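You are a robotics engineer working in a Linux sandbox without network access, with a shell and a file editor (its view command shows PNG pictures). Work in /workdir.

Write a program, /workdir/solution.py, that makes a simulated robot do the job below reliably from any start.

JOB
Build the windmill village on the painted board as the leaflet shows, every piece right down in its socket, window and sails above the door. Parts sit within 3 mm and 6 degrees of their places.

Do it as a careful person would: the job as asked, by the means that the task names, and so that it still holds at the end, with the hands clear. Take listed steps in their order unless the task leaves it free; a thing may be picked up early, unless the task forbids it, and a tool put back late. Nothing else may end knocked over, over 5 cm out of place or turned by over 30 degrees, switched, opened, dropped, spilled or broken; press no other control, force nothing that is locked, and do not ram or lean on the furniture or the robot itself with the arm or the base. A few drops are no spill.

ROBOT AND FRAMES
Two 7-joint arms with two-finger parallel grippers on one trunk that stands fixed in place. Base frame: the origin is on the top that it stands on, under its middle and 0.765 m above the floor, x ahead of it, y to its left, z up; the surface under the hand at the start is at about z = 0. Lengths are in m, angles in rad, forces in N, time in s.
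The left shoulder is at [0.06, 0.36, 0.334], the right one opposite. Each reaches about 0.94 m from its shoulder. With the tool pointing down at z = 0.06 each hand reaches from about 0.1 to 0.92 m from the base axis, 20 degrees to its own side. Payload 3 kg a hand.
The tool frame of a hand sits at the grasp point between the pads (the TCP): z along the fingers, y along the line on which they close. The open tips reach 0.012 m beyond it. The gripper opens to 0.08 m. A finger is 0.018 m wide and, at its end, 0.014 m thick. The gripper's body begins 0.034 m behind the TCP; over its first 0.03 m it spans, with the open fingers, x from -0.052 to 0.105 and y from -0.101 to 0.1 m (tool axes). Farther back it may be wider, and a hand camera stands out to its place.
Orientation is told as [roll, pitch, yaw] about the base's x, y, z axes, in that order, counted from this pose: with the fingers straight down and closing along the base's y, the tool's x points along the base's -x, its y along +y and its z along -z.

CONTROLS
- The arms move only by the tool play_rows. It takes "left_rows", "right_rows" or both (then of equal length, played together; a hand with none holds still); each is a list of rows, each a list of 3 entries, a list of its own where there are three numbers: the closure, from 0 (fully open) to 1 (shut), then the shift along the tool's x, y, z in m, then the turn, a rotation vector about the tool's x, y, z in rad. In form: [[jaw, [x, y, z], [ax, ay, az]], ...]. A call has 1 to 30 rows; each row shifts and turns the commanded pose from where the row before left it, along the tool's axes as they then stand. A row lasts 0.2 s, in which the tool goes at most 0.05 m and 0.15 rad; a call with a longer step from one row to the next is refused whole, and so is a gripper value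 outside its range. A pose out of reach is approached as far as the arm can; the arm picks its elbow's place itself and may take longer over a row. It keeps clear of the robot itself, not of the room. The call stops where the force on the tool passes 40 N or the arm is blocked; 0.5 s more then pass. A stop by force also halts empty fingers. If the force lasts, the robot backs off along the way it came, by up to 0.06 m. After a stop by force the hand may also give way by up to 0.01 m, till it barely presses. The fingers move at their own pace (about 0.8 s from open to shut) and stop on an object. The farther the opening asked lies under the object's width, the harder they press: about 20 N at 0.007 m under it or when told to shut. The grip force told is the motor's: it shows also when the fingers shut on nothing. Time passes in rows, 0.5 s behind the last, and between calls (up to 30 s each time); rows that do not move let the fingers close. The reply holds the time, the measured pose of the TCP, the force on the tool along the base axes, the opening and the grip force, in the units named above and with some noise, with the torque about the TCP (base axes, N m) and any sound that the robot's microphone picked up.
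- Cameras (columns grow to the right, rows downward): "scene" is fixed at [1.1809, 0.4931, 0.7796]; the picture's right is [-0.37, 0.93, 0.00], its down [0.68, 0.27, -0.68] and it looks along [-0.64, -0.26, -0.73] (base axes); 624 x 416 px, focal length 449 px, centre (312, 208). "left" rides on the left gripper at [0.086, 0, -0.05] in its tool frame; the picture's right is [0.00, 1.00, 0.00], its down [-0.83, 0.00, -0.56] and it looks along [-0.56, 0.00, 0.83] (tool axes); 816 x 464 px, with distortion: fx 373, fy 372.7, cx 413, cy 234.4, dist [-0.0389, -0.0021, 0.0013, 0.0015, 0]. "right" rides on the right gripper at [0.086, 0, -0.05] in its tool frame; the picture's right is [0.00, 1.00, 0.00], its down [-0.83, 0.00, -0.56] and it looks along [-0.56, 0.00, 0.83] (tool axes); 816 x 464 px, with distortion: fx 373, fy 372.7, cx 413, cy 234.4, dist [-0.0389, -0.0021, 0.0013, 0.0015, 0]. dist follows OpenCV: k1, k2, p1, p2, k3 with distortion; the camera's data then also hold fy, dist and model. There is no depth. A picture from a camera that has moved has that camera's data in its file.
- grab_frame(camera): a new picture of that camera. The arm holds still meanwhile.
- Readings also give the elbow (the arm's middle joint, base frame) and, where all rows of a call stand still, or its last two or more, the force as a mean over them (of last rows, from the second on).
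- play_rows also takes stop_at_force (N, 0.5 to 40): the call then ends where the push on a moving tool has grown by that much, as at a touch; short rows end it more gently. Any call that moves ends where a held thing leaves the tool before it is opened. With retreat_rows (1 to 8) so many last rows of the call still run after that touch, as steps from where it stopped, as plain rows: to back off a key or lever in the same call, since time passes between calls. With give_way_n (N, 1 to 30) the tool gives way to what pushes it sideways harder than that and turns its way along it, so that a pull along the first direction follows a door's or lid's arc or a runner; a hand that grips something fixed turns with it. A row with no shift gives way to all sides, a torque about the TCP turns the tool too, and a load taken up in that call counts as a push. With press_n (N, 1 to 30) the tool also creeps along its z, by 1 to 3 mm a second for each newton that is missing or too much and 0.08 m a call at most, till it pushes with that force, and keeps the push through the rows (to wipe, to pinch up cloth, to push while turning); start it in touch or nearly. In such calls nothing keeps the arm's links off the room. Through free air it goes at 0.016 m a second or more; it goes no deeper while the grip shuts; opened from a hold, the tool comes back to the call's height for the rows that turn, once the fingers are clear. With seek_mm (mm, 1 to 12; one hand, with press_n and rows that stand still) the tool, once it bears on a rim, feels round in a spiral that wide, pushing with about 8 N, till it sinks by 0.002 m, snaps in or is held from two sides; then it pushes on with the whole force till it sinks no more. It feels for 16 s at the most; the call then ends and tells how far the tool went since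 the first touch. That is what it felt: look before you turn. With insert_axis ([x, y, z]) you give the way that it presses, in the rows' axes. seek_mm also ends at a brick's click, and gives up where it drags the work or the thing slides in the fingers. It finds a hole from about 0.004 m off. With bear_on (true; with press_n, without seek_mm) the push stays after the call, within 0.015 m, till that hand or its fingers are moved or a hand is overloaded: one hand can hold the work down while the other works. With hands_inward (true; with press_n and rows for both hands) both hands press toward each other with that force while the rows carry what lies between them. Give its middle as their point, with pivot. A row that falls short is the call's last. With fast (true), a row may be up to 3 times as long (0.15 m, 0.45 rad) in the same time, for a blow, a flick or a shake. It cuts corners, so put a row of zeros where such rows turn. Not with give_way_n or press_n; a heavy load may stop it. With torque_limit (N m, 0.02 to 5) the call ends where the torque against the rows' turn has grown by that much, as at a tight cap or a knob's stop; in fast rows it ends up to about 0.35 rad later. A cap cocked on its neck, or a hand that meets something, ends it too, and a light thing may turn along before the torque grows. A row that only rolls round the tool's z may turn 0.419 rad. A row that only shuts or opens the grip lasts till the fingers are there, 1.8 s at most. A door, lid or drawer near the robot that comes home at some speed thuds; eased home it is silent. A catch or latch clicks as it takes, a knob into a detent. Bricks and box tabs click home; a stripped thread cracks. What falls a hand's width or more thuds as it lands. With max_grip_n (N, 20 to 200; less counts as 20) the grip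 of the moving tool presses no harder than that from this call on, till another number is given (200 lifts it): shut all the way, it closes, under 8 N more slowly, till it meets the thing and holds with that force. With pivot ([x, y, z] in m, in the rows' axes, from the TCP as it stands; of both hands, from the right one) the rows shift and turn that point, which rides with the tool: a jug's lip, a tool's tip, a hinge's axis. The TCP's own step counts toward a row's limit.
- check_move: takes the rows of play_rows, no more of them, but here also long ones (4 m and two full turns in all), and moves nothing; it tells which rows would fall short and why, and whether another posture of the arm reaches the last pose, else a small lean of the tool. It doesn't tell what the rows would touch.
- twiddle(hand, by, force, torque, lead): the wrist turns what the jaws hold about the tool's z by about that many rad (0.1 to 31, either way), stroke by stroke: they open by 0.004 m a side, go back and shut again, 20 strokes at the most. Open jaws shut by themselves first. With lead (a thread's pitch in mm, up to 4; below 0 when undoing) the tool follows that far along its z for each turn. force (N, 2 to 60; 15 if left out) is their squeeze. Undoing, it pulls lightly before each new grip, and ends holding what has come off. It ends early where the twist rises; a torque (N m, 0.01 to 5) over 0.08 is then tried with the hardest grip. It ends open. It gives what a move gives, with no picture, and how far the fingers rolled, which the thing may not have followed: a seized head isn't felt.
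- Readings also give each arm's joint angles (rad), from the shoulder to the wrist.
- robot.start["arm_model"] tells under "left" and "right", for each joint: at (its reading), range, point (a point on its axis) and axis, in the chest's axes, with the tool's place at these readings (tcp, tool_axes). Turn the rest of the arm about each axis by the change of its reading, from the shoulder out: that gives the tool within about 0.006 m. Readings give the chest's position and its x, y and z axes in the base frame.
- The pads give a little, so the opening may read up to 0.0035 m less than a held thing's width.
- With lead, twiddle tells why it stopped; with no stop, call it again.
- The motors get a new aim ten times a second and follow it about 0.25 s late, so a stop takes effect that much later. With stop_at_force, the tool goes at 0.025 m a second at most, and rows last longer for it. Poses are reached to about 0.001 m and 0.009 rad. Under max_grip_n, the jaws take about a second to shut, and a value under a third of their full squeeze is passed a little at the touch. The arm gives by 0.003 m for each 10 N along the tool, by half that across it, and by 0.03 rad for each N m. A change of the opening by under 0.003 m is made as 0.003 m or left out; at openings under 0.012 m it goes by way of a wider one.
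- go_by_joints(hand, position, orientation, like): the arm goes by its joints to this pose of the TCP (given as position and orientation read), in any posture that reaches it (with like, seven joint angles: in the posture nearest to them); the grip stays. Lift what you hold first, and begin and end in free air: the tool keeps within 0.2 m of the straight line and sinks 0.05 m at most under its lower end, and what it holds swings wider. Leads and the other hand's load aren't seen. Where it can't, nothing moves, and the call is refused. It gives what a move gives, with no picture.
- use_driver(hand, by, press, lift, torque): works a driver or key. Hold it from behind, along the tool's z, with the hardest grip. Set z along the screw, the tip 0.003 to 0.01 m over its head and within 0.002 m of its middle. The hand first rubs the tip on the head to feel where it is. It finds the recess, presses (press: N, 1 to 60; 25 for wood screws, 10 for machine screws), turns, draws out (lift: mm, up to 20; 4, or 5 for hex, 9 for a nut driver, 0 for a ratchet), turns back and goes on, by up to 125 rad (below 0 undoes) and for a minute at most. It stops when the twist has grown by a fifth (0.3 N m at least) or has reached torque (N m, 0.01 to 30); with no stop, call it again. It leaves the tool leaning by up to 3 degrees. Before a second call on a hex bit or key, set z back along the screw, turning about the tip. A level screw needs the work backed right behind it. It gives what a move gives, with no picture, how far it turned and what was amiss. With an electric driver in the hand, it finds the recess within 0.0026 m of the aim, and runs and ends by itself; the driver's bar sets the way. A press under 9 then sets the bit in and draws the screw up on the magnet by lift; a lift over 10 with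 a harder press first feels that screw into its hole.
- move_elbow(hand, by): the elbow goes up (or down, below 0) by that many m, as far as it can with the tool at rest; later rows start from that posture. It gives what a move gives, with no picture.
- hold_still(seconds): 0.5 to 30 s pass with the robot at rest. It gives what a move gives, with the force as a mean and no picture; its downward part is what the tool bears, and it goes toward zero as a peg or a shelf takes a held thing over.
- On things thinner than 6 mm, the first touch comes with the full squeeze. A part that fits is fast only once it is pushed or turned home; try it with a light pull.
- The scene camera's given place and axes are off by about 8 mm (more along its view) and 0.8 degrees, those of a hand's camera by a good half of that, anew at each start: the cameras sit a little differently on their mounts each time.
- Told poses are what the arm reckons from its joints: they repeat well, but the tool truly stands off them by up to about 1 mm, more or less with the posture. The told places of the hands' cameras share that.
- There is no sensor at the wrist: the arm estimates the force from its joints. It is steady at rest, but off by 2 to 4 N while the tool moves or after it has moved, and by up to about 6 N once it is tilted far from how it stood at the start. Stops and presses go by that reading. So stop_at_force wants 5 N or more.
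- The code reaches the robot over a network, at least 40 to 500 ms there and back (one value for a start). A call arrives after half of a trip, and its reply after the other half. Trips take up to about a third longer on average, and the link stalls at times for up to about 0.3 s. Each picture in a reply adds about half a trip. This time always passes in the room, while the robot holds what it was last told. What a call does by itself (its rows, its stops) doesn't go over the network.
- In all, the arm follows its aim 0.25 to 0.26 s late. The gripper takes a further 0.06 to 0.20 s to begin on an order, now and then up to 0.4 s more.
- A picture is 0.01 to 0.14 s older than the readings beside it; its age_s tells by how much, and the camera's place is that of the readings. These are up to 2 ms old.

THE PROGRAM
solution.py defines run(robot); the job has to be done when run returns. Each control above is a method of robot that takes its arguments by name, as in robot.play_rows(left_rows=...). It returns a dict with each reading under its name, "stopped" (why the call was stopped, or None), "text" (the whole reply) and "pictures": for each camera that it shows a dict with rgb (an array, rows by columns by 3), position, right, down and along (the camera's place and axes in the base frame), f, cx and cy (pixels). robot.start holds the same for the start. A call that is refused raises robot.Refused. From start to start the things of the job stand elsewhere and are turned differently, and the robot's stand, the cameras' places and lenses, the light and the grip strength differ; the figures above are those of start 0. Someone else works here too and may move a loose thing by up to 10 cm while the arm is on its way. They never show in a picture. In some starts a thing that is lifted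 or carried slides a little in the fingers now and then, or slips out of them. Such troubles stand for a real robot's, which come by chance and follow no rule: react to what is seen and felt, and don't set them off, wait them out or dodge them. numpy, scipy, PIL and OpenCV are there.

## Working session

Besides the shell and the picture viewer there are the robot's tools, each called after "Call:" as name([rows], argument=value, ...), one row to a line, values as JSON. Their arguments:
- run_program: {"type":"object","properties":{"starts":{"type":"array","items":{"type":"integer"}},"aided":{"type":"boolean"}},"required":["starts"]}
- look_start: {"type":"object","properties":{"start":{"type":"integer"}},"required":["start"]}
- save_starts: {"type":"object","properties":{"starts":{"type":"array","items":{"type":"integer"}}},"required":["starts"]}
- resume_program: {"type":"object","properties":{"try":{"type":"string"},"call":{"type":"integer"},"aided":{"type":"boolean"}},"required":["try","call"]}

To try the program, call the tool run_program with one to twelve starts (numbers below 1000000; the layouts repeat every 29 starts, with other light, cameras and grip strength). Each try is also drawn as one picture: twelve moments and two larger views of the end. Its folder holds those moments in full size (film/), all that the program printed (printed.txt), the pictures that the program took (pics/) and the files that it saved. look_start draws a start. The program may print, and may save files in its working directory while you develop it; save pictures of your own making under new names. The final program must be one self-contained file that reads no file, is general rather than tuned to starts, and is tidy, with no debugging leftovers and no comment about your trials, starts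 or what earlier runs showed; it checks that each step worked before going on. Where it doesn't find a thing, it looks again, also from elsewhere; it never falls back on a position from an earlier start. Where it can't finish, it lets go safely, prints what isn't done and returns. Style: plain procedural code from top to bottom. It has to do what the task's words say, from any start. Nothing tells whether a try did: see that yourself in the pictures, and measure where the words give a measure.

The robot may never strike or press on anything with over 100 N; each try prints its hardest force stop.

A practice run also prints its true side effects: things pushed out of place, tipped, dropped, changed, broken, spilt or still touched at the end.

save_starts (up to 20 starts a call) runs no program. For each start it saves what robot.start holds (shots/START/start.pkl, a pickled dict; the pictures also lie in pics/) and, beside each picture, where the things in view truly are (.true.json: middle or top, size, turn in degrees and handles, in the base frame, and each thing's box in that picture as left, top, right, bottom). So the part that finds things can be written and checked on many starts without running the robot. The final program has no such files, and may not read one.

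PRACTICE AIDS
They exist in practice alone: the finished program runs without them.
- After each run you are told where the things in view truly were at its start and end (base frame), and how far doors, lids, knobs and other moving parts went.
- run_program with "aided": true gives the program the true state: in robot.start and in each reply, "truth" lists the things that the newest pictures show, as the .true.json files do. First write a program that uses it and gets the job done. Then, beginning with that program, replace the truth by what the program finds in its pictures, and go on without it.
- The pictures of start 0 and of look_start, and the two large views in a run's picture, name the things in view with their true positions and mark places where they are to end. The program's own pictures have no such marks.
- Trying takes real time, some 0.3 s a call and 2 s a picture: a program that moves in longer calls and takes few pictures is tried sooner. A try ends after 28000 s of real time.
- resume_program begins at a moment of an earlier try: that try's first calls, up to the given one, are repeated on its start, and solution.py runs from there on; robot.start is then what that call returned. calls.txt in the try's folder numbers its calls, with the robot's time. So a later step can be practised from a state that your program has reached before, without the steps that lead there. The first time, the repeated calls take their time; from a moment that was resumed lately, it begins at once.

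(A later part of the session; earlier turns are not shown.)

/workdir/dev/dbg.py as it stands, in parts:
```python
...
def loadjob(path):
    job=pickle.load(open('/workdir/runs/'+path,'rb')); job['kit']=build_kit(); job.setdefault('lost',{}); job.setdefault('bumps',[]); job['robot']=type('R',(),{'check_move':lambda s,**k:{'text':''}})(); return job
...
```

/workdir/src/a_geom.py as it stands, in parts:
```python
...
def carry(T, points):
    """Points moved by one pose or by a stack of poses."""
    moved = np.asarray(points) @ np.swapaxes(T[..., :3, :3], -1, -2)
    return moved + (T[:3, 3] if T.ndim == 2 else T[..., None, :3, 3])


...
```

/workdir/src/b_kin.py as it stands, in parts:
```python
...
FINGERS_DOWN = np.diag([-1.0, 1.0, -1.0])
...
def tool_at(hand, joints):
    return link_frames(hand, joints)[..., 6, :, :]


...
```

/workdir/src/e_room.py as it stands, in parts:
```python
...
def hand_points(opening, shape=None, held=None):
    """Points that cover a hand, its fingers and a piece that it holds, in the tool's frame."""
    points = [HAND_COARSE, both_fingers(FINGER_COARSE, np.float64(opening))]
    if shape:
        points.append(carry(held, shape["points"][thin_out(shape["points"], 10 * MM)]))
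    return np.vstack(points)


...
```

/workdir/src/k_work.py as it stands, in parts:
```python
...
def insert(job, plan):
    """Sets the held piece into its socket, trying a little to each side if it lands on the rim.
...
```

```bash
cd /workdir; cat src/a_geom.py src/b_kin.py > solution.py; cat >> solution.py <<'E'
def go(robot,q):
    T=tool_at('left',np.array(q));a=Rotation.from_matrix(T[:3,:3]@FINGERS_DOWN).as_euler('xyz')
    return robot.go_by_joints(hand='left',position=T[:3,3].tolist(),orientation=a.tolist(),like=list(q))
def run(robot):
    S=np.loadtxt('/workdir/runs/025_start109/swings.txt');ims=[]
    for r in S[(S[:,0]>=687)&(S[:,0]<=713)]:
        go(robot,r[9:16]);p=robot.grab_frame(camera='scene')['pictures']['scene']
        d=np.array([.595,.18,.133])-p['position'];u,v=[int(p[c]+p['f']*(d@p[a])/(d@p['along'])) for c,a in (('cx','right'),('cy','down'))]
        im=cv2.resize(np.asarray(p['rgb'],np.uint8)[v-60:v+60,u-60:u+60,::-1],None,fx=2.5,fy=2.5,interpolation=cv2.INTER_CUBIC)
        ims.append(cv2.putText(im,str(int(r[0])),(3,15),0,.5,(0,255,0),2))
    while len(ims)%4: ims.append(ims[0]*0)
    cv2.imwrite('/workdir/v/a.png',np.vstack([np.hstack(ims[i:i+4]) for i in range(0,len(ims),4)]))
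    cv2.imwrite('sheet.png',np.vstack([np.hstack(ims[i:i+4]) for i in range(0,len(ims),4)]))
E
awk '$1>=688 && $1<=735' runs/025_start109/swings.txt | cut -d' ' -f1,3-9,17-24
```

```text
688 0.195 0.845 -0.042 1.428 -0.531 0.557 -0.586 0.208 0.937 -0.066 1.395 -0.548 0.497 -0.545 1.1
691 0.208 0.937 -0.066 1.396 -0.548 0.497 -0.546 0.271 1.065 -0.147 1.089 -0.271 0.901 1.407 4.1
695 0.271 1.063 -0.147 1.089 -0.271 0.901 1.405 0.175 1.021 -0.051 1.232 0.141 0.628 0.239 2.5
696 0.175 1.021 -0.051 1.232 0.141 0.628 0.239 0.063 0.979 0.063 1.381 0.527 0.342 -0.909 2.4
711 0.056 0.991 0.072 1.374 0.515 0.339 -0.906 0.068 0.888 0.049 1.424 0.496 0.391 -0.866 1.6
712 0.068 0.888 0.049 1.424 0.496 0.391 -0.866 -0.112 0.602 0.243 1.983 0.576 0.752 -2.194 2.7
731 -0.122 0.592 0.251 1.986 0.572 0.752 -2.182 0.112 0.398 0.045 2.103 0.134 0.623 -1.538 2.1
734 0.112 0.4 0.045 2.103 0.136 0.625 -1.539 0.195 0.246 -0.024 1.838 0.316 1.023 -0.562 3.0
735 0.195 0.246 -0.024 1.838 0.316 1.023 -0.562 -0.028 1.002 -0.03 1.155 0.592 1.695 1.583 3.8
```

Call:
resume_program(try="025_start109", call=697)

```text
start 109: the program ran to its end; ended at 968 s after 14 calls; force stops 0; side effects: none; picture: runs/030_start109/film.png
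truly, at the start (base frame, m): painted village board middle [0.549, 0.183, 0.01], turned -180.0 degrees; mill tower foot middle [0.634, 0.37, 0.03], turned -85.0 degrees; mill tower top middle [0.769, 0.31, 0.033], turned 124.0 degrees; well roof middle [0.789, 0.427, 0.021], turned 156.0 degrees; mill roof middle [0.519, 0.414, 0.026], turned -108.0 degrees; sail cross middle [0.28, 0.42, 0.03], turned -28.0 degrees; tall cypress middle [0.35, 0.208, 0.071], turned 179.0 degrees; stone well middle [0.859, 0.274, 0.024], turned 168.0 degrees; stone bridge middle [0.177, 0.3, 0.02], turned -180.0 degrees; little olive tree middle [0.276, 0.15, 0.034], turned 149.0 degrees; clay donkey middle [0.168, 0.415, 0.021], turned -85.0 degrees; short cypress middle [0.831, 0.367, 0.02], turned 88.0 degrees; windmill leaflet middle [0.526, -0.039, 0.133], turned 177.0 degrees; flower bunch middle [0.926, -0.019, 0.254], turned 90.0 degrees; village piece tray middle [0.282, 0.319, 0.014], turned 179.0 degrees; flower jug middle [0.946, -0.001, 0.101], turned 40.0 degrees
truly, at the end (base frame, m): painted village board middle [0.549, 0.183, 0.01], turned -180.0 degrees; mill tower foot middle [0.594, 0.149, 0.04], turned -180.0 degrees; mill tower top middle [0.594, 0.144, 0.087], turned -178.0 degrees; well roof middle [0.789, 0.427, 0.021], turned 156.0 degrees; mill roof middle [0.593, 0.147, 0.13], turned -172.0 degrees; sail cross middle [0.588, 0.178, 0.133], turned -166.0 degrees; tall cypress middle [0.527, 0.115, 0.073], turned 32.0 degrees; stone well middle [0.859, 0.274, 0.024], turned 168.0 degrees; stone bridge middle [0.177, 0.3, 0.02], turned -180.0 degrees; little olive tree middle [0.454, 0.133, 0.044], turned 149.0 degrees; clay donkey middle [0.167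, 0.415, 0.021], turned -85.0 degrees; short cypress middle [0.652, 0.117, 0.053], turned -55.0 degrees; village piece tray middle [0.833, 0.314, 0.012], turned -179.0 degrees; windmill leaflet middle [0.526, -0.039, 0.133], turned 177.0 degrees; village piece tray middle [0.282, 0.319, 0.014], turned 179.0 degrees; flower jug middle [0.946, -0.001, 0.101], turned 40.0 degrees
```

View /workdir/runs/030_start109/sheet.png

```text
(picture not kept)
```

```bash
cd /workdir; cat src/a_geom.py src/b_kin.py > solution.py; cat >> solution.py <<'E'
def go(robot,q):
    T=tool_at('left',np.array(q));a=Rotation.from_matrix(T[:3,:3]@FINGERS_DOWN).as_euler('xyz')
    return robot.go_by_joints(hand='left',position=T[:3,3].tolist(),orientation=a.tolist(),like=list(q))
def run(robot):
    S=np.loadtxt('/workdir/runs/025_start109/swings.txt');ims=[]
    for r in S[(S[:,0]>=687)&(S[:,0]<=711)]: go(robot,r[9:16])
    r=S[S[:,0]==712][0]
    for s in (.2,.4,.5,.6,.7,.8,.9,1):
        go(robot,r[2:9]+s*(r[9:16]-r[2:9]));p=robot.grab_frame(camera='scene')['pictures']['scene']
        d=np.array([.62,.2,.15])-p['position'];u,v=[int(p[c]+p['f']*(d@p[a])/(d@p['along'])) for c,a in (('cx','right'),('cy','down'))]
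        im=cv2.resize(np.asarray(p['rgb'],np.uint8)[v-75:v+75,u-75:u+75,::-1],None,fx=2,fy=2,interpolation=cv2.INTER_CUBIC)
        ims.append(cv2.putText(im,str(s),(3,15),0,.5,(0,255,0),2))
    cv2.imwrite('sheet.png',np.vstack([np.hstack(ims[i:i+4]) for i in range(0,len(ims),4)]))
E
cat > dev/t14.py <<'E'
import sys; sys.path.insert(0,'/workdir/dev')
from dbg import *
run='025_start109';job=loadjob(run+'/job738.pkl');S=np.loadtxt(f'/workdir/runs/{run}/swings.txt')
P=carry(job['poses']['sail cross'],job['kit']['sail cross']['points']);tree=cKDTree(P);H=hand_points(.04)
r=S[S[:,0]==712][0]
for T in tool_at('left',np.linspace(r[2:9],r[16:23],11)):
        h,i=tree.query(carry(T,H));print(r[0],(h.min()*1000).round(),H[h.argmin()]*1000,P[i[h.argmin()]]*1000,carry(T,H[h.argmin()])*1000)
E
python3 dev/t14.py
```

```text
712.0 97.0 [  21. -103. -110.] [662.73 180.96 170.73] [743.18 222.93 205.79]
712.0 81.0 [  21. -103.  -84.] [663.29 180.34 169.7 ] [730.87 225.28 174.96]
712.0 70.0 [  21. -103.  -84.] [662.73 180.96 170.73] [707.36 234.83 167.85]
712.0 56.0 [ -17.9  -103.    -80.19] [662.73 180.96 170.73] [706.7  215.64 174.96]
712.0 43.0 [ -21. -103.  -71.] [663.02 180.63 169.47] [683.74 217.44 162.18]
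712.0 40.0 [ -21. -103.  -45.] [641.55 183.65 148.62] [660.96 215.4  133.7 ]
712.0 37.0 [-19. -98. -34.] [628.03 190.79 103.14] [638.74 222.03 118.82]
712.0 33.0 [ -21. -103.  -45.] [601.08 199.52 129.31] [606.61 232.09 126.4 ]
712.0 36.0 [ -9.  -34.5  12. ] [635.28 193.19  69.86] [648.12 226.52  65.6 ]
712.0 29.0 [-52. -17. -46.] [631.29 184.76 139.72] [638.31 212.87 134.77]
712.0 15.0 [-52. -17. -46.] [602.84 199.2  132.18] [609.23 212.57 133.95]
```

Call:
resume_program(try="025_start109", call=697)

```text
start 109: the program ran to its end; ended at 975 s after 22 calls; force stops 0; side effects: none; picture: runs/031_start109/film.png
truly, at the start (base frame, m): painted village board middle [0.549, 0.183, 0.01], turned -180.0 degrees; mill tower foot middle [0.634, 0.37, 0.03], turned -85.0 degrees; mill tower top middle [0.769, 0.31, 0.033], turned 124.0 degrees; well roof middle [0.789, 0.427, 0.021], turned 156.0 degrees; mill roof middle [0.519, 0.414, 0.026], turned -108.0 degrees; sail cross middle [0.28, 0.42, 0.03], turned -28.0 degrees; tall cypress middle [0.35, 0.208, 0.071], turned 179.0 degrees; stone well middle [0.859, 0.274, 0.024], turned 168.0 degrees; stone bridge middle [0.177, 0.3, 0.02], turned -180.0 degrees; little olive tree middle [0.276, 0.15, 0.034], turned 149.0 degrees; clay donkey middle [0.168, 0.415, 0.021], turned -85.0 degrees; short cypress middle [0.831, 0.367, 0.02], turned 88.0 degrees; windmill leaflet middle [0.526, -0.039, 0.133], turned 177.0 degrees; flower bunch middle [0.926, -0.019, 0.254], turned 90.0 degrees; village piece tray middle [0.282, 0.319, 0.014], turned 179.0 degrees; flower jug middle [0.946, -0.001, 0.101], turned 40.0 degrees
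truly, at the end (base frame, m): painted village board middle [0.549, 0.183, 0.01], turned -180.0 degrees; mill tower foot middle [0.594, 0.149, 0.04], turned -180.0 degrees; mill tower top middle [0.594, 0.144, 0.087], turned -179.0 degrees; well roof middle [0.789, 0.427, 0.021], turned 156.0 degrees; mill roof middle [0.593, 0.147, 0.13], turned -171.0 degrees; sail cross middle [0.588, 0.178, 0.133], turned -166.0 degrees; tall cypress middle [0.527, 0.115, 0.073], turned 32.0 degrees; stone well middle [0.859, 0.274, 0.024], turned 168.0 degrees; stone bridge middle [0.177, 0.3, 0.02], turned -180.0 degrees; little olive tree middle [0.454, 0.133, 0.044], turned 149.0 degrees; clay donkey middle [0.167, 0.415, 0.021], turned -85.0 degrees; short cypress middle [0.652, 0.117, 0.053], turned -55.0 degrees; village piece tray middle [0.833, 0.314, 0.012], turned -179.0 degrees; windmill leaflet middle [0.526, -0.039, 0.133], turned 177.0 degrees; village piece tray middle [0.282, 0.319, 0.014], turned 179.0 degrees; flower jug middle [0.946, -0.001, 0.101], turned 40.0 degrees
```

View /workdir/runs/031_start109/sheet.png

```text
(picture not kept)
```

```bash
cd /workdir; ls; wc -l src/*.py; du -sh /workdir; ls runs
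```

```text
build.sh
dev
pics
runs
shots
solution.py
src
start0
tab.py
v
    85 src/a_geom.py
    79 src/b_kin.py
   175 src/c_models.py
   113 src/c_pieces.py
   229 src/d_fit.py
   180 src/e_room.py
   181 src/f_move.py
   173 src/g_board.py
   129 src/h_stereo.py
   235 src/i_find.py
   260 src/j_plan.py
   451 src/k_work.py
  2290 total
4.0G	/workdir
002_start1
004_start0
005_start0
006_start6
007_start9
008_start17
008_start7
009_start0
010_start0
011_start0
012_start0
013_start0
014_start0
015_start0
016_start0
017_start0
018_start0
019_start30
019_start36
020_start46
020_start51
020_start59
020_start65
021_start32
021_start33
021_start34
021_start49
022_start30
022_start49
023_start30
023_start49
024_start34
024_start35
024_start37
024_start51
025_start104
025_start107
025_start109
025_start88
026_start109
027_start109
028_start109
029_start109
030_start109
031_start109
```

```bash
cd /workdir; cat src/a_geom.py src/b_kin.py src/e_room.py src/f_move.py
```

```text
"""Builds the windmill village: finds the pieces with the hand cameras and sets them in the leaflet's order."""
import itertools
from contextlib import suppress

import cv2
import numpy as np
from scipy.optimize import least_squares
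from scipy.spatial import ConvexHull, cKDTree
from scipy.spatial.transform import Rotation

MM = 0.001
DEG = np.pi / 180
HANDS = ("left", "right")
X, Y, Z = np.eye(3)
inv = np.linalg.inv
norm = np.linalg.norm


# ---------------------------------------------------------------- poses (4 x 4 matrices)

def pose(axes=np.eye(3), place=(0, 0, 0)):
    T = np.eye(4)
    T[:3, :3] = axes
    T[:3, 3] = place
    return T


def shift(by):
    return pose(place=by)


def turn(vector):
    return pose(cv2.Rodrigues(np.array(vector, float))[0])


def motion(six):
    """The pose made of a shift and a rotation vector."""
    return shift(six[:3]) @ turn(six[3:6])


def turn_of(T):
    return Rotation.from_matrix(T[:3, :3]).as_rotvec()


def carry(T, points):
    """Points moved by one pose or by a stack of poses."""
    moved = np.asarray(points) @ np.swapaxes(T[..., :3, :3], -1, -2)
    return moved + (T[:3, 3] if T.ndim == 2 else T[..., None, :3, 3])


def unit(v):
    return v / (norm(v, axis=-1, keepdims=True) + 1e-12)


def turns(axis, angles):
    """Rotation matrices about the coordinate axis with that number."""
    i, j = (axis + 1) % 3, (axis + 2) % 3
    R = np.zeros(np.shape(angles) + (3, 3))
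    R[..., axis, axis] = 1
    R[..., i, i] = R[..., j, j] = np.cos(angles)
    R[..., j, i] = np.sin(angles)
    R[..., i, j] = -R[..., j, i]
    return R


def turned_up(up):
    """The least turn that makes a direction point up."""
    return turn(unit(np.cross(up + 1e-7 * X, Z)) * np.arccos(np.clip(up[2], -1, 1)))


def sphere(count):
    z, around = np.linspace(-1, 1, 2 * count + 1)[1::2], np.arange(count) * np.pi * (3 - np.sqrt(5))
    return np.c_[np.sqrt(1 - z * z) * np.cos(around), np.sqrt(1 - z * z) * np.sin(around), z]


def thin_out(points, cell):
    """Indices that keep one point in each cube of that size."""
    keys = np.floor(points / cell + 0.37).astype(np.int64) @ np.array([1 << 40, 1 << 20, 1])
    return np.unique(keys, return_index=True)[1]


def at_most(indices, count):
    return indices[np.linspace(0, len(indices) - 1, min(count, len(indices))).astype(int)]


# ---------------------------------------------------------------- the arms' kinematics and bulk

FINGERS_DOWN = np.diag([-1.0, 1.0, -1.0])
SHOULDER = {"left": np.array([0.06, 0.36, 0.334]), "right": np.array([0.06, -0.36, 0.334])}
JOINT_SIGN = {"left": np.array([-1, 1, -1, 1, -1, 1, -1]), "right": np.ones(7)}
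JOINT_LOW = np.array([-2.862, -1.727, -2.862, 0.105, -2.862, -0.575, -3.647])
JOINT_HIGH = np.array([2.862, 1.727, 2.862, 3.036, 2.862, 3.124, 2.076])
UPPER_ARM = np.array([0.0825, 0, 0.316])
FOREARM = np.array([-0.0825, 0, 0.384])
WRIST = np.array([-0.088, 0, 0.207])
OPEN = 0.08

# Balls that cover an arm: the joint they ride behind, their place in its frame, their radius.
ARM_BALLS = np.array([
    (1, 0, 0.065, 0, 0.068), (1, 0, -0.065, 0, 0.068), (0, 0, -0.04, -0.07, 0.065),
    (1, 0, 0.035, 0.08, 0.065), (1, 0, 0, 0.16, 0.062), (2, 0.02, 0.02, 0.25, 0.065),
    (3, 0, 0.05, 0, 0.064), (3, 0, -0.05, 0, 0.064), (3, -0.06, -0.02, 0.06, 0.065),
    (3, -0.0825, 0, 0.14, 0.06), (4, 0, 0.04, -0.17, 0.055), (4, 0, 0.075, -0.09, 0.05),
    (4, 0, 0.07, 0, 0.06), (5, 0, 0, 0, 0.056), (5, -0.088, 0, -0.015, 0.052),
    (5, -0.088, 0, 0.035, 0.047), (5, -0.088, 0, 0.065, 0.047)])


def link_frames(hand, joints):
    """The frames behind the seven joints, the last one at the TCP, for one posture or a stack."""
    q = np.asarray(joints) * JOINT_SIGN[hand]
    frames = np.zeros(q.shape + (4, 4))
    R, p = np.eye(3), SHOULDER[hand]
    for k, axis in enumerate((2, 1, 2, 1, 2, 1, 2)):
        p = p + R @ {3: UPPER_ARM, 4: FOREARM, 6: WRIST}.get(k, np.zeros(3))
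        R = R @ turns(axis, q[..., k])
        frames[..., k, :3, :3], frames[..., k, :3, 3], frames[..., k, 3, 3] = R, p, 1
    return frames


def tool_at(hand, joints):
    return link_frames(hand, joints)[..., 6, :, :]


def arm_balls(frames):
    riding = frames[..., ARM_BALLS[:, 0].astype(int), :, :]
    return np.einsum("...kij,kj->...ki", riding[..., :3, :3], ARM_BALLS[:, 1:4]) + riding[..., :3, 3]


def postures(hand, tools, samples=100):
    """All postures for a stack of tool poses, the last joint sampled: (index of the pose, joints)."""
    rolls = np.linspace(JOINT_LOW[6] + 0.1, JOINT_HIGH[6] - 0.1, samples) * JOINT_SIGN[hand][6]
    index, q7, branch = (g.ravel() for g in np.meshgrid(np.arange(len(tools)), rolls, (1, -1), indexing="ij"))
    R = tools[index, :3, :3] @ turns(2, -q7)
    wrist = tools[index, :3, 3] - SHOULDER[hand] - R @ WRIST
    a, b = norm(UPPER_ARM), norm(FOREARM)
    bend = ((wrist ** 2).sum(1) - a * a - b * b) / (2 * a * b)
    q4 = np.arcsin(UPPER_ARM[0] / a) - np.arcsin(FOREARM[0] / b) + np.arccos(np.clip(bend, -1, 1))
    in_forearm = turns(1, -q4) @ UPPER_ARM + FOREARM
    in_wrist = np.einsum("nij,ni->nj", R, wrist)
    ratio = in_forearm[:, 2] / np.hypot(in_wrist[:, 0], in_wrist[:, 2])
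    ok = (abs(bend) < 0.985) & (abs(ratio) < 1)
    index, q7, branch, R, q4, in_forearm, in_wrist, ratio = (
        v[ok] for v in (index, q7, branch, R, q4, in_forearm, in_wrist, ratio))
    q6 = branch * np.arccos(ratio) - np.arctan2(in_wrist[:, 0], in_wrist[:, 2])
    between = np.einsum("nij,nj->ni", turns(1, q6), in_wrist)
    q5 = np.arctan2(0, in_forearm[:, 0]) - np.arctan2(between[:, 1], between[:, 0])
    R = R @ turns(1, -q6) @ turns(2, -q5) @ turns(1, -q4)
    q1, q3 = np.arctan2(R[:, 1, 2], R[:, 0, 2]), np.arctan2(R[:, 2, 1], -R[:, 2, 0])
    q2 = np.arccos(np.clip(R[:, 2, 2], -1, 1))
    q = np.vstack([np.c_[q1, q2, q3, q4, q5, q6, q7], np.c_[q1 + np.pi, -q2, q3 + np.pi, q4, q5, q6, q7]])
    q[:, :6] = (q[:, :6] + np.pi) % (2 * np.pi) - np.pi
    q *= JOINT_SIGN[hand]
    ok = ((q > JOINT_LOW + 0.04) & (q < JOINT_HIGH - 0.04)).all(1)
    return np.tile(index, 2)[ok], q[ok]


def strain(joints):
    """How awkward postures are: near a joint's end, stretched out, or with the elbow swung aside."""
    room = np.minimum(joints - JOINT_LOW, JOINT_HIGH - joints)
    return (2 * (np.clip(1 - room / 0.35, 0, 1) ** 2).sum(-1) + 4 * np.clip(1.1 - joints[..., 3], 0, 1) ** 2
            + 0.25 * joints[..., 2] ** 2 + 0.1 * joints[..., 4] ** 2 + 0.1 * joints[..., 0] ** 2
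            + (np.sin(joints[..., 1]) * np.sin(joints[..., 2])) ** 2 + 3 * np.clip(0.3 - joints[..., 5], 0, 1))


# ---------------------------------------------------------------- keeping clear of things

def crust(hulls, spacing):
    """Points on the faces and edges of convex hulls."""
    solids = [solid(hull) for hull in hulls]
    edges = [np.linspace(a, b, int(norm(b - a) / spacing) + 2) for s in solids for a, b, _, _ in s["edges"]]
    points = np.vstack([s["corners"] for s in solids] + edges + [skin_points(s, spacing)[:, :3] for s in solids])
    return points[thin_out(points, spacing)]


HAND_HULLS = [np.vstack([box((-19, 19), (-98, 98), (-34,)), box((-21, 21), (-103, 103), (-45, -110))]),
              box((-52, -28), (-17, 17), (-46, -86)), lathe([(34, -88), (45, -112), (45, -150)], 12),
              slab([(86, -47), (107, -66), (90, -87), (68, -68)], (-18, 18)),
              slab([(20, -86), (20, -100), (80, -80), (76, -68)], (-7, 7)), box((-28, 28), (-96, 96), (-112, -150))]
FINGER_HULLS = [box((-9, 9), (0, 14.5), (12, -9)),
                np.vstack([box((-9, 9), (2, 15), (-9,)), box((-10.5, 10.5), (6, 27), (-24, -34))])]
HAND_FINE, HAND_COARSE = crust(HAND_HULLS, 8 * MM), crust(HAND_HULLS, 15 * MM)
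FINGER_FINE, FINGER_COARSE = crust(FINGER_HULLS, 4 * MM), crust(FINGER_HULLS, 12 * MM)
FINGER = joined([solid(hull) for hull in FINGER_HULLS])
HEADROOM = 0.79  # a lamp hangs over the table
POST_BALLS = np.array([(0, 0, 0.03, 0.06), (-0.02, 0, 0.1, 0.09)] + [(0, 0, z, 0.045) for z in np.arange(0.2, 0.9, 0.06)])


def both_fingers(points, opening):
    """One finger's points as both fingers', for one opening or for an array of them."""
    moved = points + np.multiply.outer(opening / 2, Y)[..., None, :]
    return np.concatenate([moved, moved * (1, -1, 1)], -2)


def relief(points, cell, spreads, floor=0.0, hanging=np.zeros((0, 3))):
    """A height map of points, with the top and underside of hanging ones, in layers widened by so many cells."""
    both = np.vstack([points, hanging])[:, :2]
    corner = both.min(0) - (max(spreads) + 2) * cell
    heights = np.full((*(((both.max(0) - corner) / cell).astype(int) + max(spreads) + 3), 3), (floor, -9, -9), np.float32)
    for k, some in enumerate((points, hanging, hanging * (1, 1, -1))):
        np.maximum.at(heights[..., k], tuple(((some[:, :2] - corner) / cell).astype(int).T), some[:, 2].astype(np.float32))
    discs = [(np.hypot(*np.mgrid[-n:n + 1, -n:n + 1]) < n + 0.5).astype(np.uint8) for n in spreads]
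    return {"corner": corner, "cell": cell, "layers": [cv2.dilate(heights, disc) for disc in discs]}


def above(heights, layer, points):
    """How high points lie over a layer of a height map, or how far under what hangs there."""
    grid = heights["layers"][layer]
    i, j = (np.clip(((points[..., k] - heights["corner"][k]) / heights["cell"]).astype(int), 0, grid.shape[k] - 1)
            for k in (0, 1))
    z, there = points[..., 2], grid.reshape(-1, 3).take(i * grid.shape[1] + j, axis=0)
    return np.minimum(z - there[..., 0], np.maximum(z - there[..., 1], -there[..., 2] - z))


def surroundings(job, without=None):
    """Height maps of all that is known to be on the table, but for one piece."""
    points = [job["clutter"], job["tall"], carry(job["board"], BOARD_POINTS)]
    points += [carry(T, job["kit"][name]["points"]) for name, T in {**job["lost"], **job["poses"]}.items() if name != without]
    points = np.vstack(points)
    return {"fine": relief(points, 2 * MM, (0, 1, 3, 6), hanging=job["hanging"]),
            "coarse": relief(points, 10 * MM, (2, 5, 8), hanging=job["hanging"])}


def joints_of(job, hand):
    return np.array(job["reading"][hand + "_joint angles"])


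def gap_to_balls(points, middles, radii):
    """For stacks of points and of balls, the distance from each point to the nearest ball."""
    squares = ((points ** 2).sum(-1)[..., None] + (middles ** 2).sum(-1)[..., None, :]
               - 2 * points @ np.swapaxes(middles, -1, -2))
    return (np.sqrt(np.maximum(squares, 0)) - radii).min(-1)


def gap_to_robot(job, hand, points):
    """The distance from points to the pedestals of both arms, to the post and to the other arm."""
    other = HANDS[hand == "left"]
    frames = link_frames(other, joints_of(job, other))
    on_hand = [(0, -0.07, -0.07), (0, 0.07, -0.07), (0, 0, -0.04), (0.07, 0, -0.07)]
    middles = np.vstack([arm_balls(frames), carry(frames[6], on_hand), POST_BALLS[:, :3]])
    gap = gap_to_balls(points, middles, np.r_[ARM_BALLS[:, 4], [0.07] * 4, POST_BALLS[:, 3]] + 0.02)
    for shoulder in SHOULDER.values():
        pedestal = np.interp(points[..., 2], (0.02, 0.07, 0.2, 0.33, 0.4), (0.078, 0.092, 0.072, 0.072, -0.1))
        gap = np.minimum(gap, norm(points[..., :2] - shoulder[:2], axis=-1) - pedestal)
    return gap


def arm_gap(job, hand, joints, room, carried):
    """For a stack of postures, the least gap between the arm and the room, or the robot and itself."""
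    frames = link_frames(hand, joints)
    balls, radii = arm_balls(frames), ARM_BALLS[:, 4]
    points = carry(frames[:, 6], carried)
    gaps = [above(room["coarse"], k, balls[:, 4:]) - np.sqrt(np.maximum(0, radii[4:] ** 2 - aside ** 2))
            for k, aside in enumerate((0, 0.015, 0.045))]
    gaps += [gap_to_robot(job, hand, balls[:, 5:]) - radii[5:], gap_to_robot(job, hand, points),
             gap_to_balls(points, balls[:, :12], radii[:12]),
             gap_to_balls(balls[:, 11:], balls[:, :4], radii[:4]) - radii[11:],
             HEADROOM + 0.02 - balls[..., 2] - radii, HEADROOM + 0.02 - points[..., 2]]
    gaps += [norm(balls - bumped, axis=2).max(1, keepdims=True) - 0.06 for bumped in job["bumps"]]
    return np.hstack(gaps).min(1)


def hand_points(opening, shape=None, held=None):
    """Points that cover a hand, its fingers and a piece that it holds, in the tool's frame."""
    points = [HAND_COARSE, both_fingers(FINGER_COARSE, np.float64(opening))]
    if shape:
        points.append(carry(held, shape["points"][thin_out(shape["points"], 10 * MM)]))
    return np.vstack(points)


def carried_points(job, hand):
    held = job["held"]
    load = (job["kit"][held["name"]], held["pose"]) if held and held["hand"] == hand else ()
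    return hand_points(job["reading"][hand + "_width"], *load)


def in_free_air(tools, room, carried):
    return above(room["fine"], 3, carry(tools, carried)).min(-1) > 0.012


def best_posture(job, hand, tools, costs, room, near=None, carried=HAND_COARSE, gap=0.025):
    """The cheapest clear posture for any of the tool poses: (index of the pose, joints), or None."""
    index, joints = postures(hand, tools)
    cost = np.asarray(costs)[index] + strain(joints)
    cost += 0.2 * norm(joints - joints_of(job, hand), axis=1) if near is None else 3 * norm(joints - near, axis=1)
    order = np.argsort(cost)[:3000]
    for first in range(0, len(order), 60):
        batch = order[first:first + 60]
        clear = batch[arm_gap(job, hand, joints[batch], room, carried) > gap]
        if len(clear):
            return index[clear[0]], joints[clear[0]]
    return None


def leg_is_clear(job, hand, start, end, room, carried):
    """Whether a straight line of joints keeps its distance, or at least comes no nearer than it begins."""
    joints = np.linspace(start, end, int(norm(end - start) / 0.03) + 3)
    for every in (8, 1):
        if not in_free_air(tool_at(hand, joints[1:-1:every]), room, carried).all():
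            return False
        gaps = arm_gap(job, hand, joints[::2 * every], room, carried)
        if gaps.min() < min(0.012, gaps[0] - 0.002):
            return False
    return True


def route(job, hand, goal, room, detour):
    """Postures that lead to the goal through free air, each in a straight line of joints from the last."""
    start, carried = joints_of(job, hand), carried_points(job, hand)
    if not detour and leg_is_clear(job, hand, start, goal, room, carried):
        return [goal]
    stops = []
    for joints, rise in itertools.product((start, goal), (0.05, 0.12, 0.22)):
        T = tool_at(hand, joints)
        outward = unit((T[:3, 3] - SHOULDER[hand]) * (1, 1, 0))
        raised = np.array([shift(rise * (Z + k * outward)) @ T for k in (0, -0.5, 0.5)])
        found = best_posture(job, hand, raised, (0, 0.2, 0.2), room, joints, carried)
        if found:
            stops.append(found[1])
    for round_ in range(5):
        shares = job["chance"].random((24, 1))
        random = start + shares * (goal - start) + job["chance"].normal(0, 0.15 + 0.12 * round_, (24, 7))
        random += job["chance"].random((24, 1)) * ((0, -0.2, 0, 2.0, 0, 1.3, 0) - random) * (0, 1, 0.5, 1, 0, 1, 0)
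        random = np.clip(random, JOINT_LOW + 0.1, JOINT_HIGH - 0.1)
        tools = tool_at(hand, random)
        good = in_free_air(tools, room, carried) & (arm_gap(job, hand, random, room, carried) > 0.03)
        stops += list(random[good & (tools[:, 2, 3] < 0.65) & (tools[:, 0, 3] > 0)])
        nodes = np.array([start, goal] + stops)
        lengths = norm(nodes[:, None] - nodes, axis=2) + 0.2
        queue = [(lengths[0, k] + lengths[k, 1], [0, k]) for k in range(2, len(nodes))]
        reached = {0}
        while queue:
            queue.sort(reverse=True)
            estimate, path = queue.pop()
            last = path[-1]
            if last in reached or not leg_is_clear(job, hand, nodes[path[-2]], nodes[last], room, carried):
                continue
            if last == 1:
                return list(nodes[path[1:]])
            reached.add(last)
            queue += [(estimate - lengths[last, 1] + lengths[last, k] + lengths[k, 1], path + [k])
                      for k in range(len(nodes)) if k not in reached]
    return None


# ---------------------------------------------------------------- moving the arms and taking pictures

def tool_pose(job, hand):
    axes = Rotation.from_euler("xyz", job["reading"][hand + "_orientation"]).as_matrix() @ FINGERS_DOWN
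    return pose(axes, job["reading"][hand + "_position"])


def rows_between(start, end, opening, step):
    twist, way = turn_of(inv(start) @ end), end[:3, 3] - start[:3, 3]
    count = max(1, int(np.ceil(max(norm(way) / step, norm(twist) / 0.1))))
    return [[float(1 - opening / OPEN), ((start @ turn(twist * k / count))[:3, :3].T @ way / count).tolist(),
             (twist / count).tolist()] for k in range(count)]


def glide(job, hand, target, step=0.02, **options):
    """Moves the tool in a straight line; False if it was stopped or fell short."""
    rows = rows_between(job["aim"][hand], target, job["opening"][hand], step)
    for first in range(0, len(rows), 30):
        job["reading"] = job["robot"].play_rows(**{hand + "_rows": rows[first:first + 30]}, **options)
        if job["reading"]["stopped"]:
            break
    got = tool_pose(job, hand)
    arrived = not job["reading"]["stopped"] and norm(got[:3, 3] - target[:3, 3]) < 5 * MM
    way = unit(target[:3, 3] - job["aim"][hand][:3, 3])
    on_line = shift(way * (way @ (got[:3, 3] - target[:3, 3]))) @ target
    astray = norm(on_line[:3, 3] - got[:3, 3]) > 3 * MM or norm(turn_of(inv(got) @ target)) > 0.03
    job["aim"][hand] = target if arrived else got if astray else on_line
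    return arrived


def verdict_on(job, hand, target):
    """What the robot says of a straight move to a pose, without making it."""
    change = inv(job["aim"][hand]) @ target
    row = [1 - job["opening"][hand] / OPEN, change[:3, 3].tolist(), turn_of(change).tolist()]
    return job["robot"].check_move(**{hand + "_rows": [row]})["text"]


def settle(job, hand, target):
    """Brings the tool to a pose, then takes out most of what the joints' friction has left of the way."""
    arrived = glide(job, hand, target, 0.01)
    for _ in range(3):
        miss = target[:3, 3] - tool_pose(job, hand)[:3, 3]
        if not arrived or norm(miss) < 0.45 * MM:
            break
        arrived = glide(job, hand, shift(0.6 * miss) @ job["aim"][hand])
    return arrived


def set_jaws(job, hand, opening, **options):
    job["opening"][hand] = float(np.clip(opening, 0, OPEN))
    rows = rows_between(np.eye(4), np.eye(4), job["opening"][hand], 1) * 2
    job["reading"] = job["robot"].play_rows(**{hand + "_rows": rows}, **options)
    return job["reading"][hand + "_width"]


def holding(job):
    held = job["held"]
    return job["reading"][held["hand"] + "_width"] > max(1.5 * MM, held["width"] - 12 * MM)


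def go_to(job, hand, joints):
    """One move by the joints; False if it was stopped."""
    T = tool_at(hand, joints)
    angles = Rotation.from_matrix(T[:3, :3] @ FINGERS_DOWN).as_euler("xyz")
    job["reading"] = job["robot"].go_by_joints(hand=hand, position=T[:3, 3].tolist(), orientation=angles.tolist(),
                                               like=joints.tolist())
    job["aim"][hand] = tool_pose(job, hand) if job["reading"]["stopped"] else T
    return not job["reading"]["stopped"]


def swing(job, hand, goal, splits=3):
    """Moves by the joints; in parts, where the tool would stray from a straight line or the robot finds no way.

    An arm that meets something goes back, and keeps away from that posture from then on."""
    start = joints_of(job, hand)
    track = tool_at(hand, np.linspace(start, goal, 15))[:, :3, 3]
    bulge = norm(track - np.linspace(track[0], track[-1], 15), axis=1).max()
    sag = min(track[0, 2], track[-1, 2]) - track[:, 2].min()
    if not splits or (bulge < 0.1 and sag < 0.02 and abs(goal - start).max() < 2.2):
        with suppress(job["robot"].Refused):
            if go_to(job, hand, goal):
                return True
            if not job["held"] or holding(job):
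                job["bumps"].append(arm_balls(link_frames(hand, joints_of(job, hand))))
                with suppress(job["robot"].Refused):
                    go_to(job, hand, start)
            return False
    return splits > 0 and swing(job, hand, (start + goal) / 2, splits - 1) and swing(job, hand, goal, splits - 1)


def rise_clear(job, hand, room):
    """Lifts the tool straight up until it and its load are in free air."""
    rises = np.arange(0, 0.3, 0.01)
    tools = np.array([shift(rise * Z) @ job["aim"][hand] for rise in rises])
    first = in_free_air(tools, room, carried_points(job, hand)).argmax()
    if first:
        glide(job, hand, shift(0.01 * Z) @ tools[first])


def travel(job, hand, goal, room):
    rise_clear(job, hand, room)
    for attempt in range(3):
        stops = route(job, hand, goal, room, attempt > 0)
        if stops is None:
            return False
        if all(swing(job, hand, joints) for joints in stops):
            return True
        if job["held"] and not holding(job):
            break
    return False


def park(job, hand):
    """Folds an arm up over its pedestal, turned away from the work where there is room."""
    room = surroundings(job)
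    for away in (1.0, 0.6, 0.3, 0.0, -0.4):
        joints = np.array([-away, -0.85, 0, 2.4, 0, 1.6, 0])
        clear = arm_gap(job, hand, joints[None], room, HAND_COARSE)[0] > 0.03
        roomy = above(room["coarse"], 2, carry(tool_at(hand, joints), HAND_COARSE)).min() > 0.08
        if clear and roomy and travel(job, hand, joints, room):
            return


def take_turn(job, hand):
    """Lets this hand work, with the other one out of its way."""
    if job["working"] != hand:
        job["working"] = hand
        park(job, HANDS[hand == "left"])


def view_of(picture, mount=np.eye(4)):
    lens = np.array([[picture["f"], 0, picture["cx"]], [0, picture.get("fy", picture["f"]), picture["cy"]], [0, 0, 1.0]])
    axes = Rotation.from_matrix(np.array([picture["right"], picture["down"], picture["along"]]).T).as_matrix()
    image = cv2.undistort(np.asarray(picture["rgb"], np.uint8), lens, np.array(picture.get("dist", np.zeros(5)), float))
    return {"image": image, "lens": lens, "pose": pose(axes, picture["position"]) @ mount,
            "gain": np.ones(3, np.float32), "fingers": []}


def snap(job, hand):
    """A picture from a hand's camera, taken with the arm at rest."""
    job["reading"] = job["robot"].hold_still(seconds=0.5)
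    view = view_of(job["robot"].grab_frame(camera=hand)["pictures"][hand], job["mount"].get(hand, np.eye(4)))
    view["tool"] = tool_pose(job, hand)
    view["gain"] = job["gain"].get(hand, view["gain"])
    half = shift(Y * (job["reading"][hand + "_width"] / 2 - 0.5 * MM))
    view["fingers"] = [(FINGER, view["tool"] @ turn(Z * a) @ half) for a in (0, np.pi)]
    return view


def bearing(azimuth, elevation):
    """The way that a camera looks, for a compass angle and an angle below the horizon (degrees)."""
    return turns(2, azimuth * DEG) @ turns(1, elevation * DEG) @ X


def bearings(elevations, every=45):
    return [bearing(a, e) for e in elevations for a in range(0, 360 if e < 90 else 1, every)]


def camera_poses(target, ways, distances, rolls=range(0, 360, 30)):
    poses = []
    for way, distance, roll in itertools.product(ways, distances, rolls):
        right = unit(np.cross(Z, way + 1e-6 * X))
        poses.append(pose(np.c_[right, np.cross(way, right), way], target - distance * way) @ turn(Z * roll * DEG))
    return np.array(poses)


def bring_camera(job, hand, cameras, costs, room):
    """Takes the hand's camera to the cheapest of these poses that the arm can get to."""
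    tools = cameras @ inv(job["camera"][hand] @ job["mount"].get(hand, np.eye(4)))
    points = carry(tools, carried_points(job, hand))
    usable = (above(room["coarse"], 0, points).min(1) > 0.025) & (norm(tools[:, :3, 3] - SHOULDER[hand], axis=1) < 0.93)
    for _ in range(3):
        found = best_posture(job, hand, tools[usable], np.asarray(costs)[usable], room, gap=0.035)
        if found is None:
            return False
        if travel(job, hand, found[1], room):
            return True
        usable[np.flatnonzero(usable)[found[0]]] = False
    return False
```

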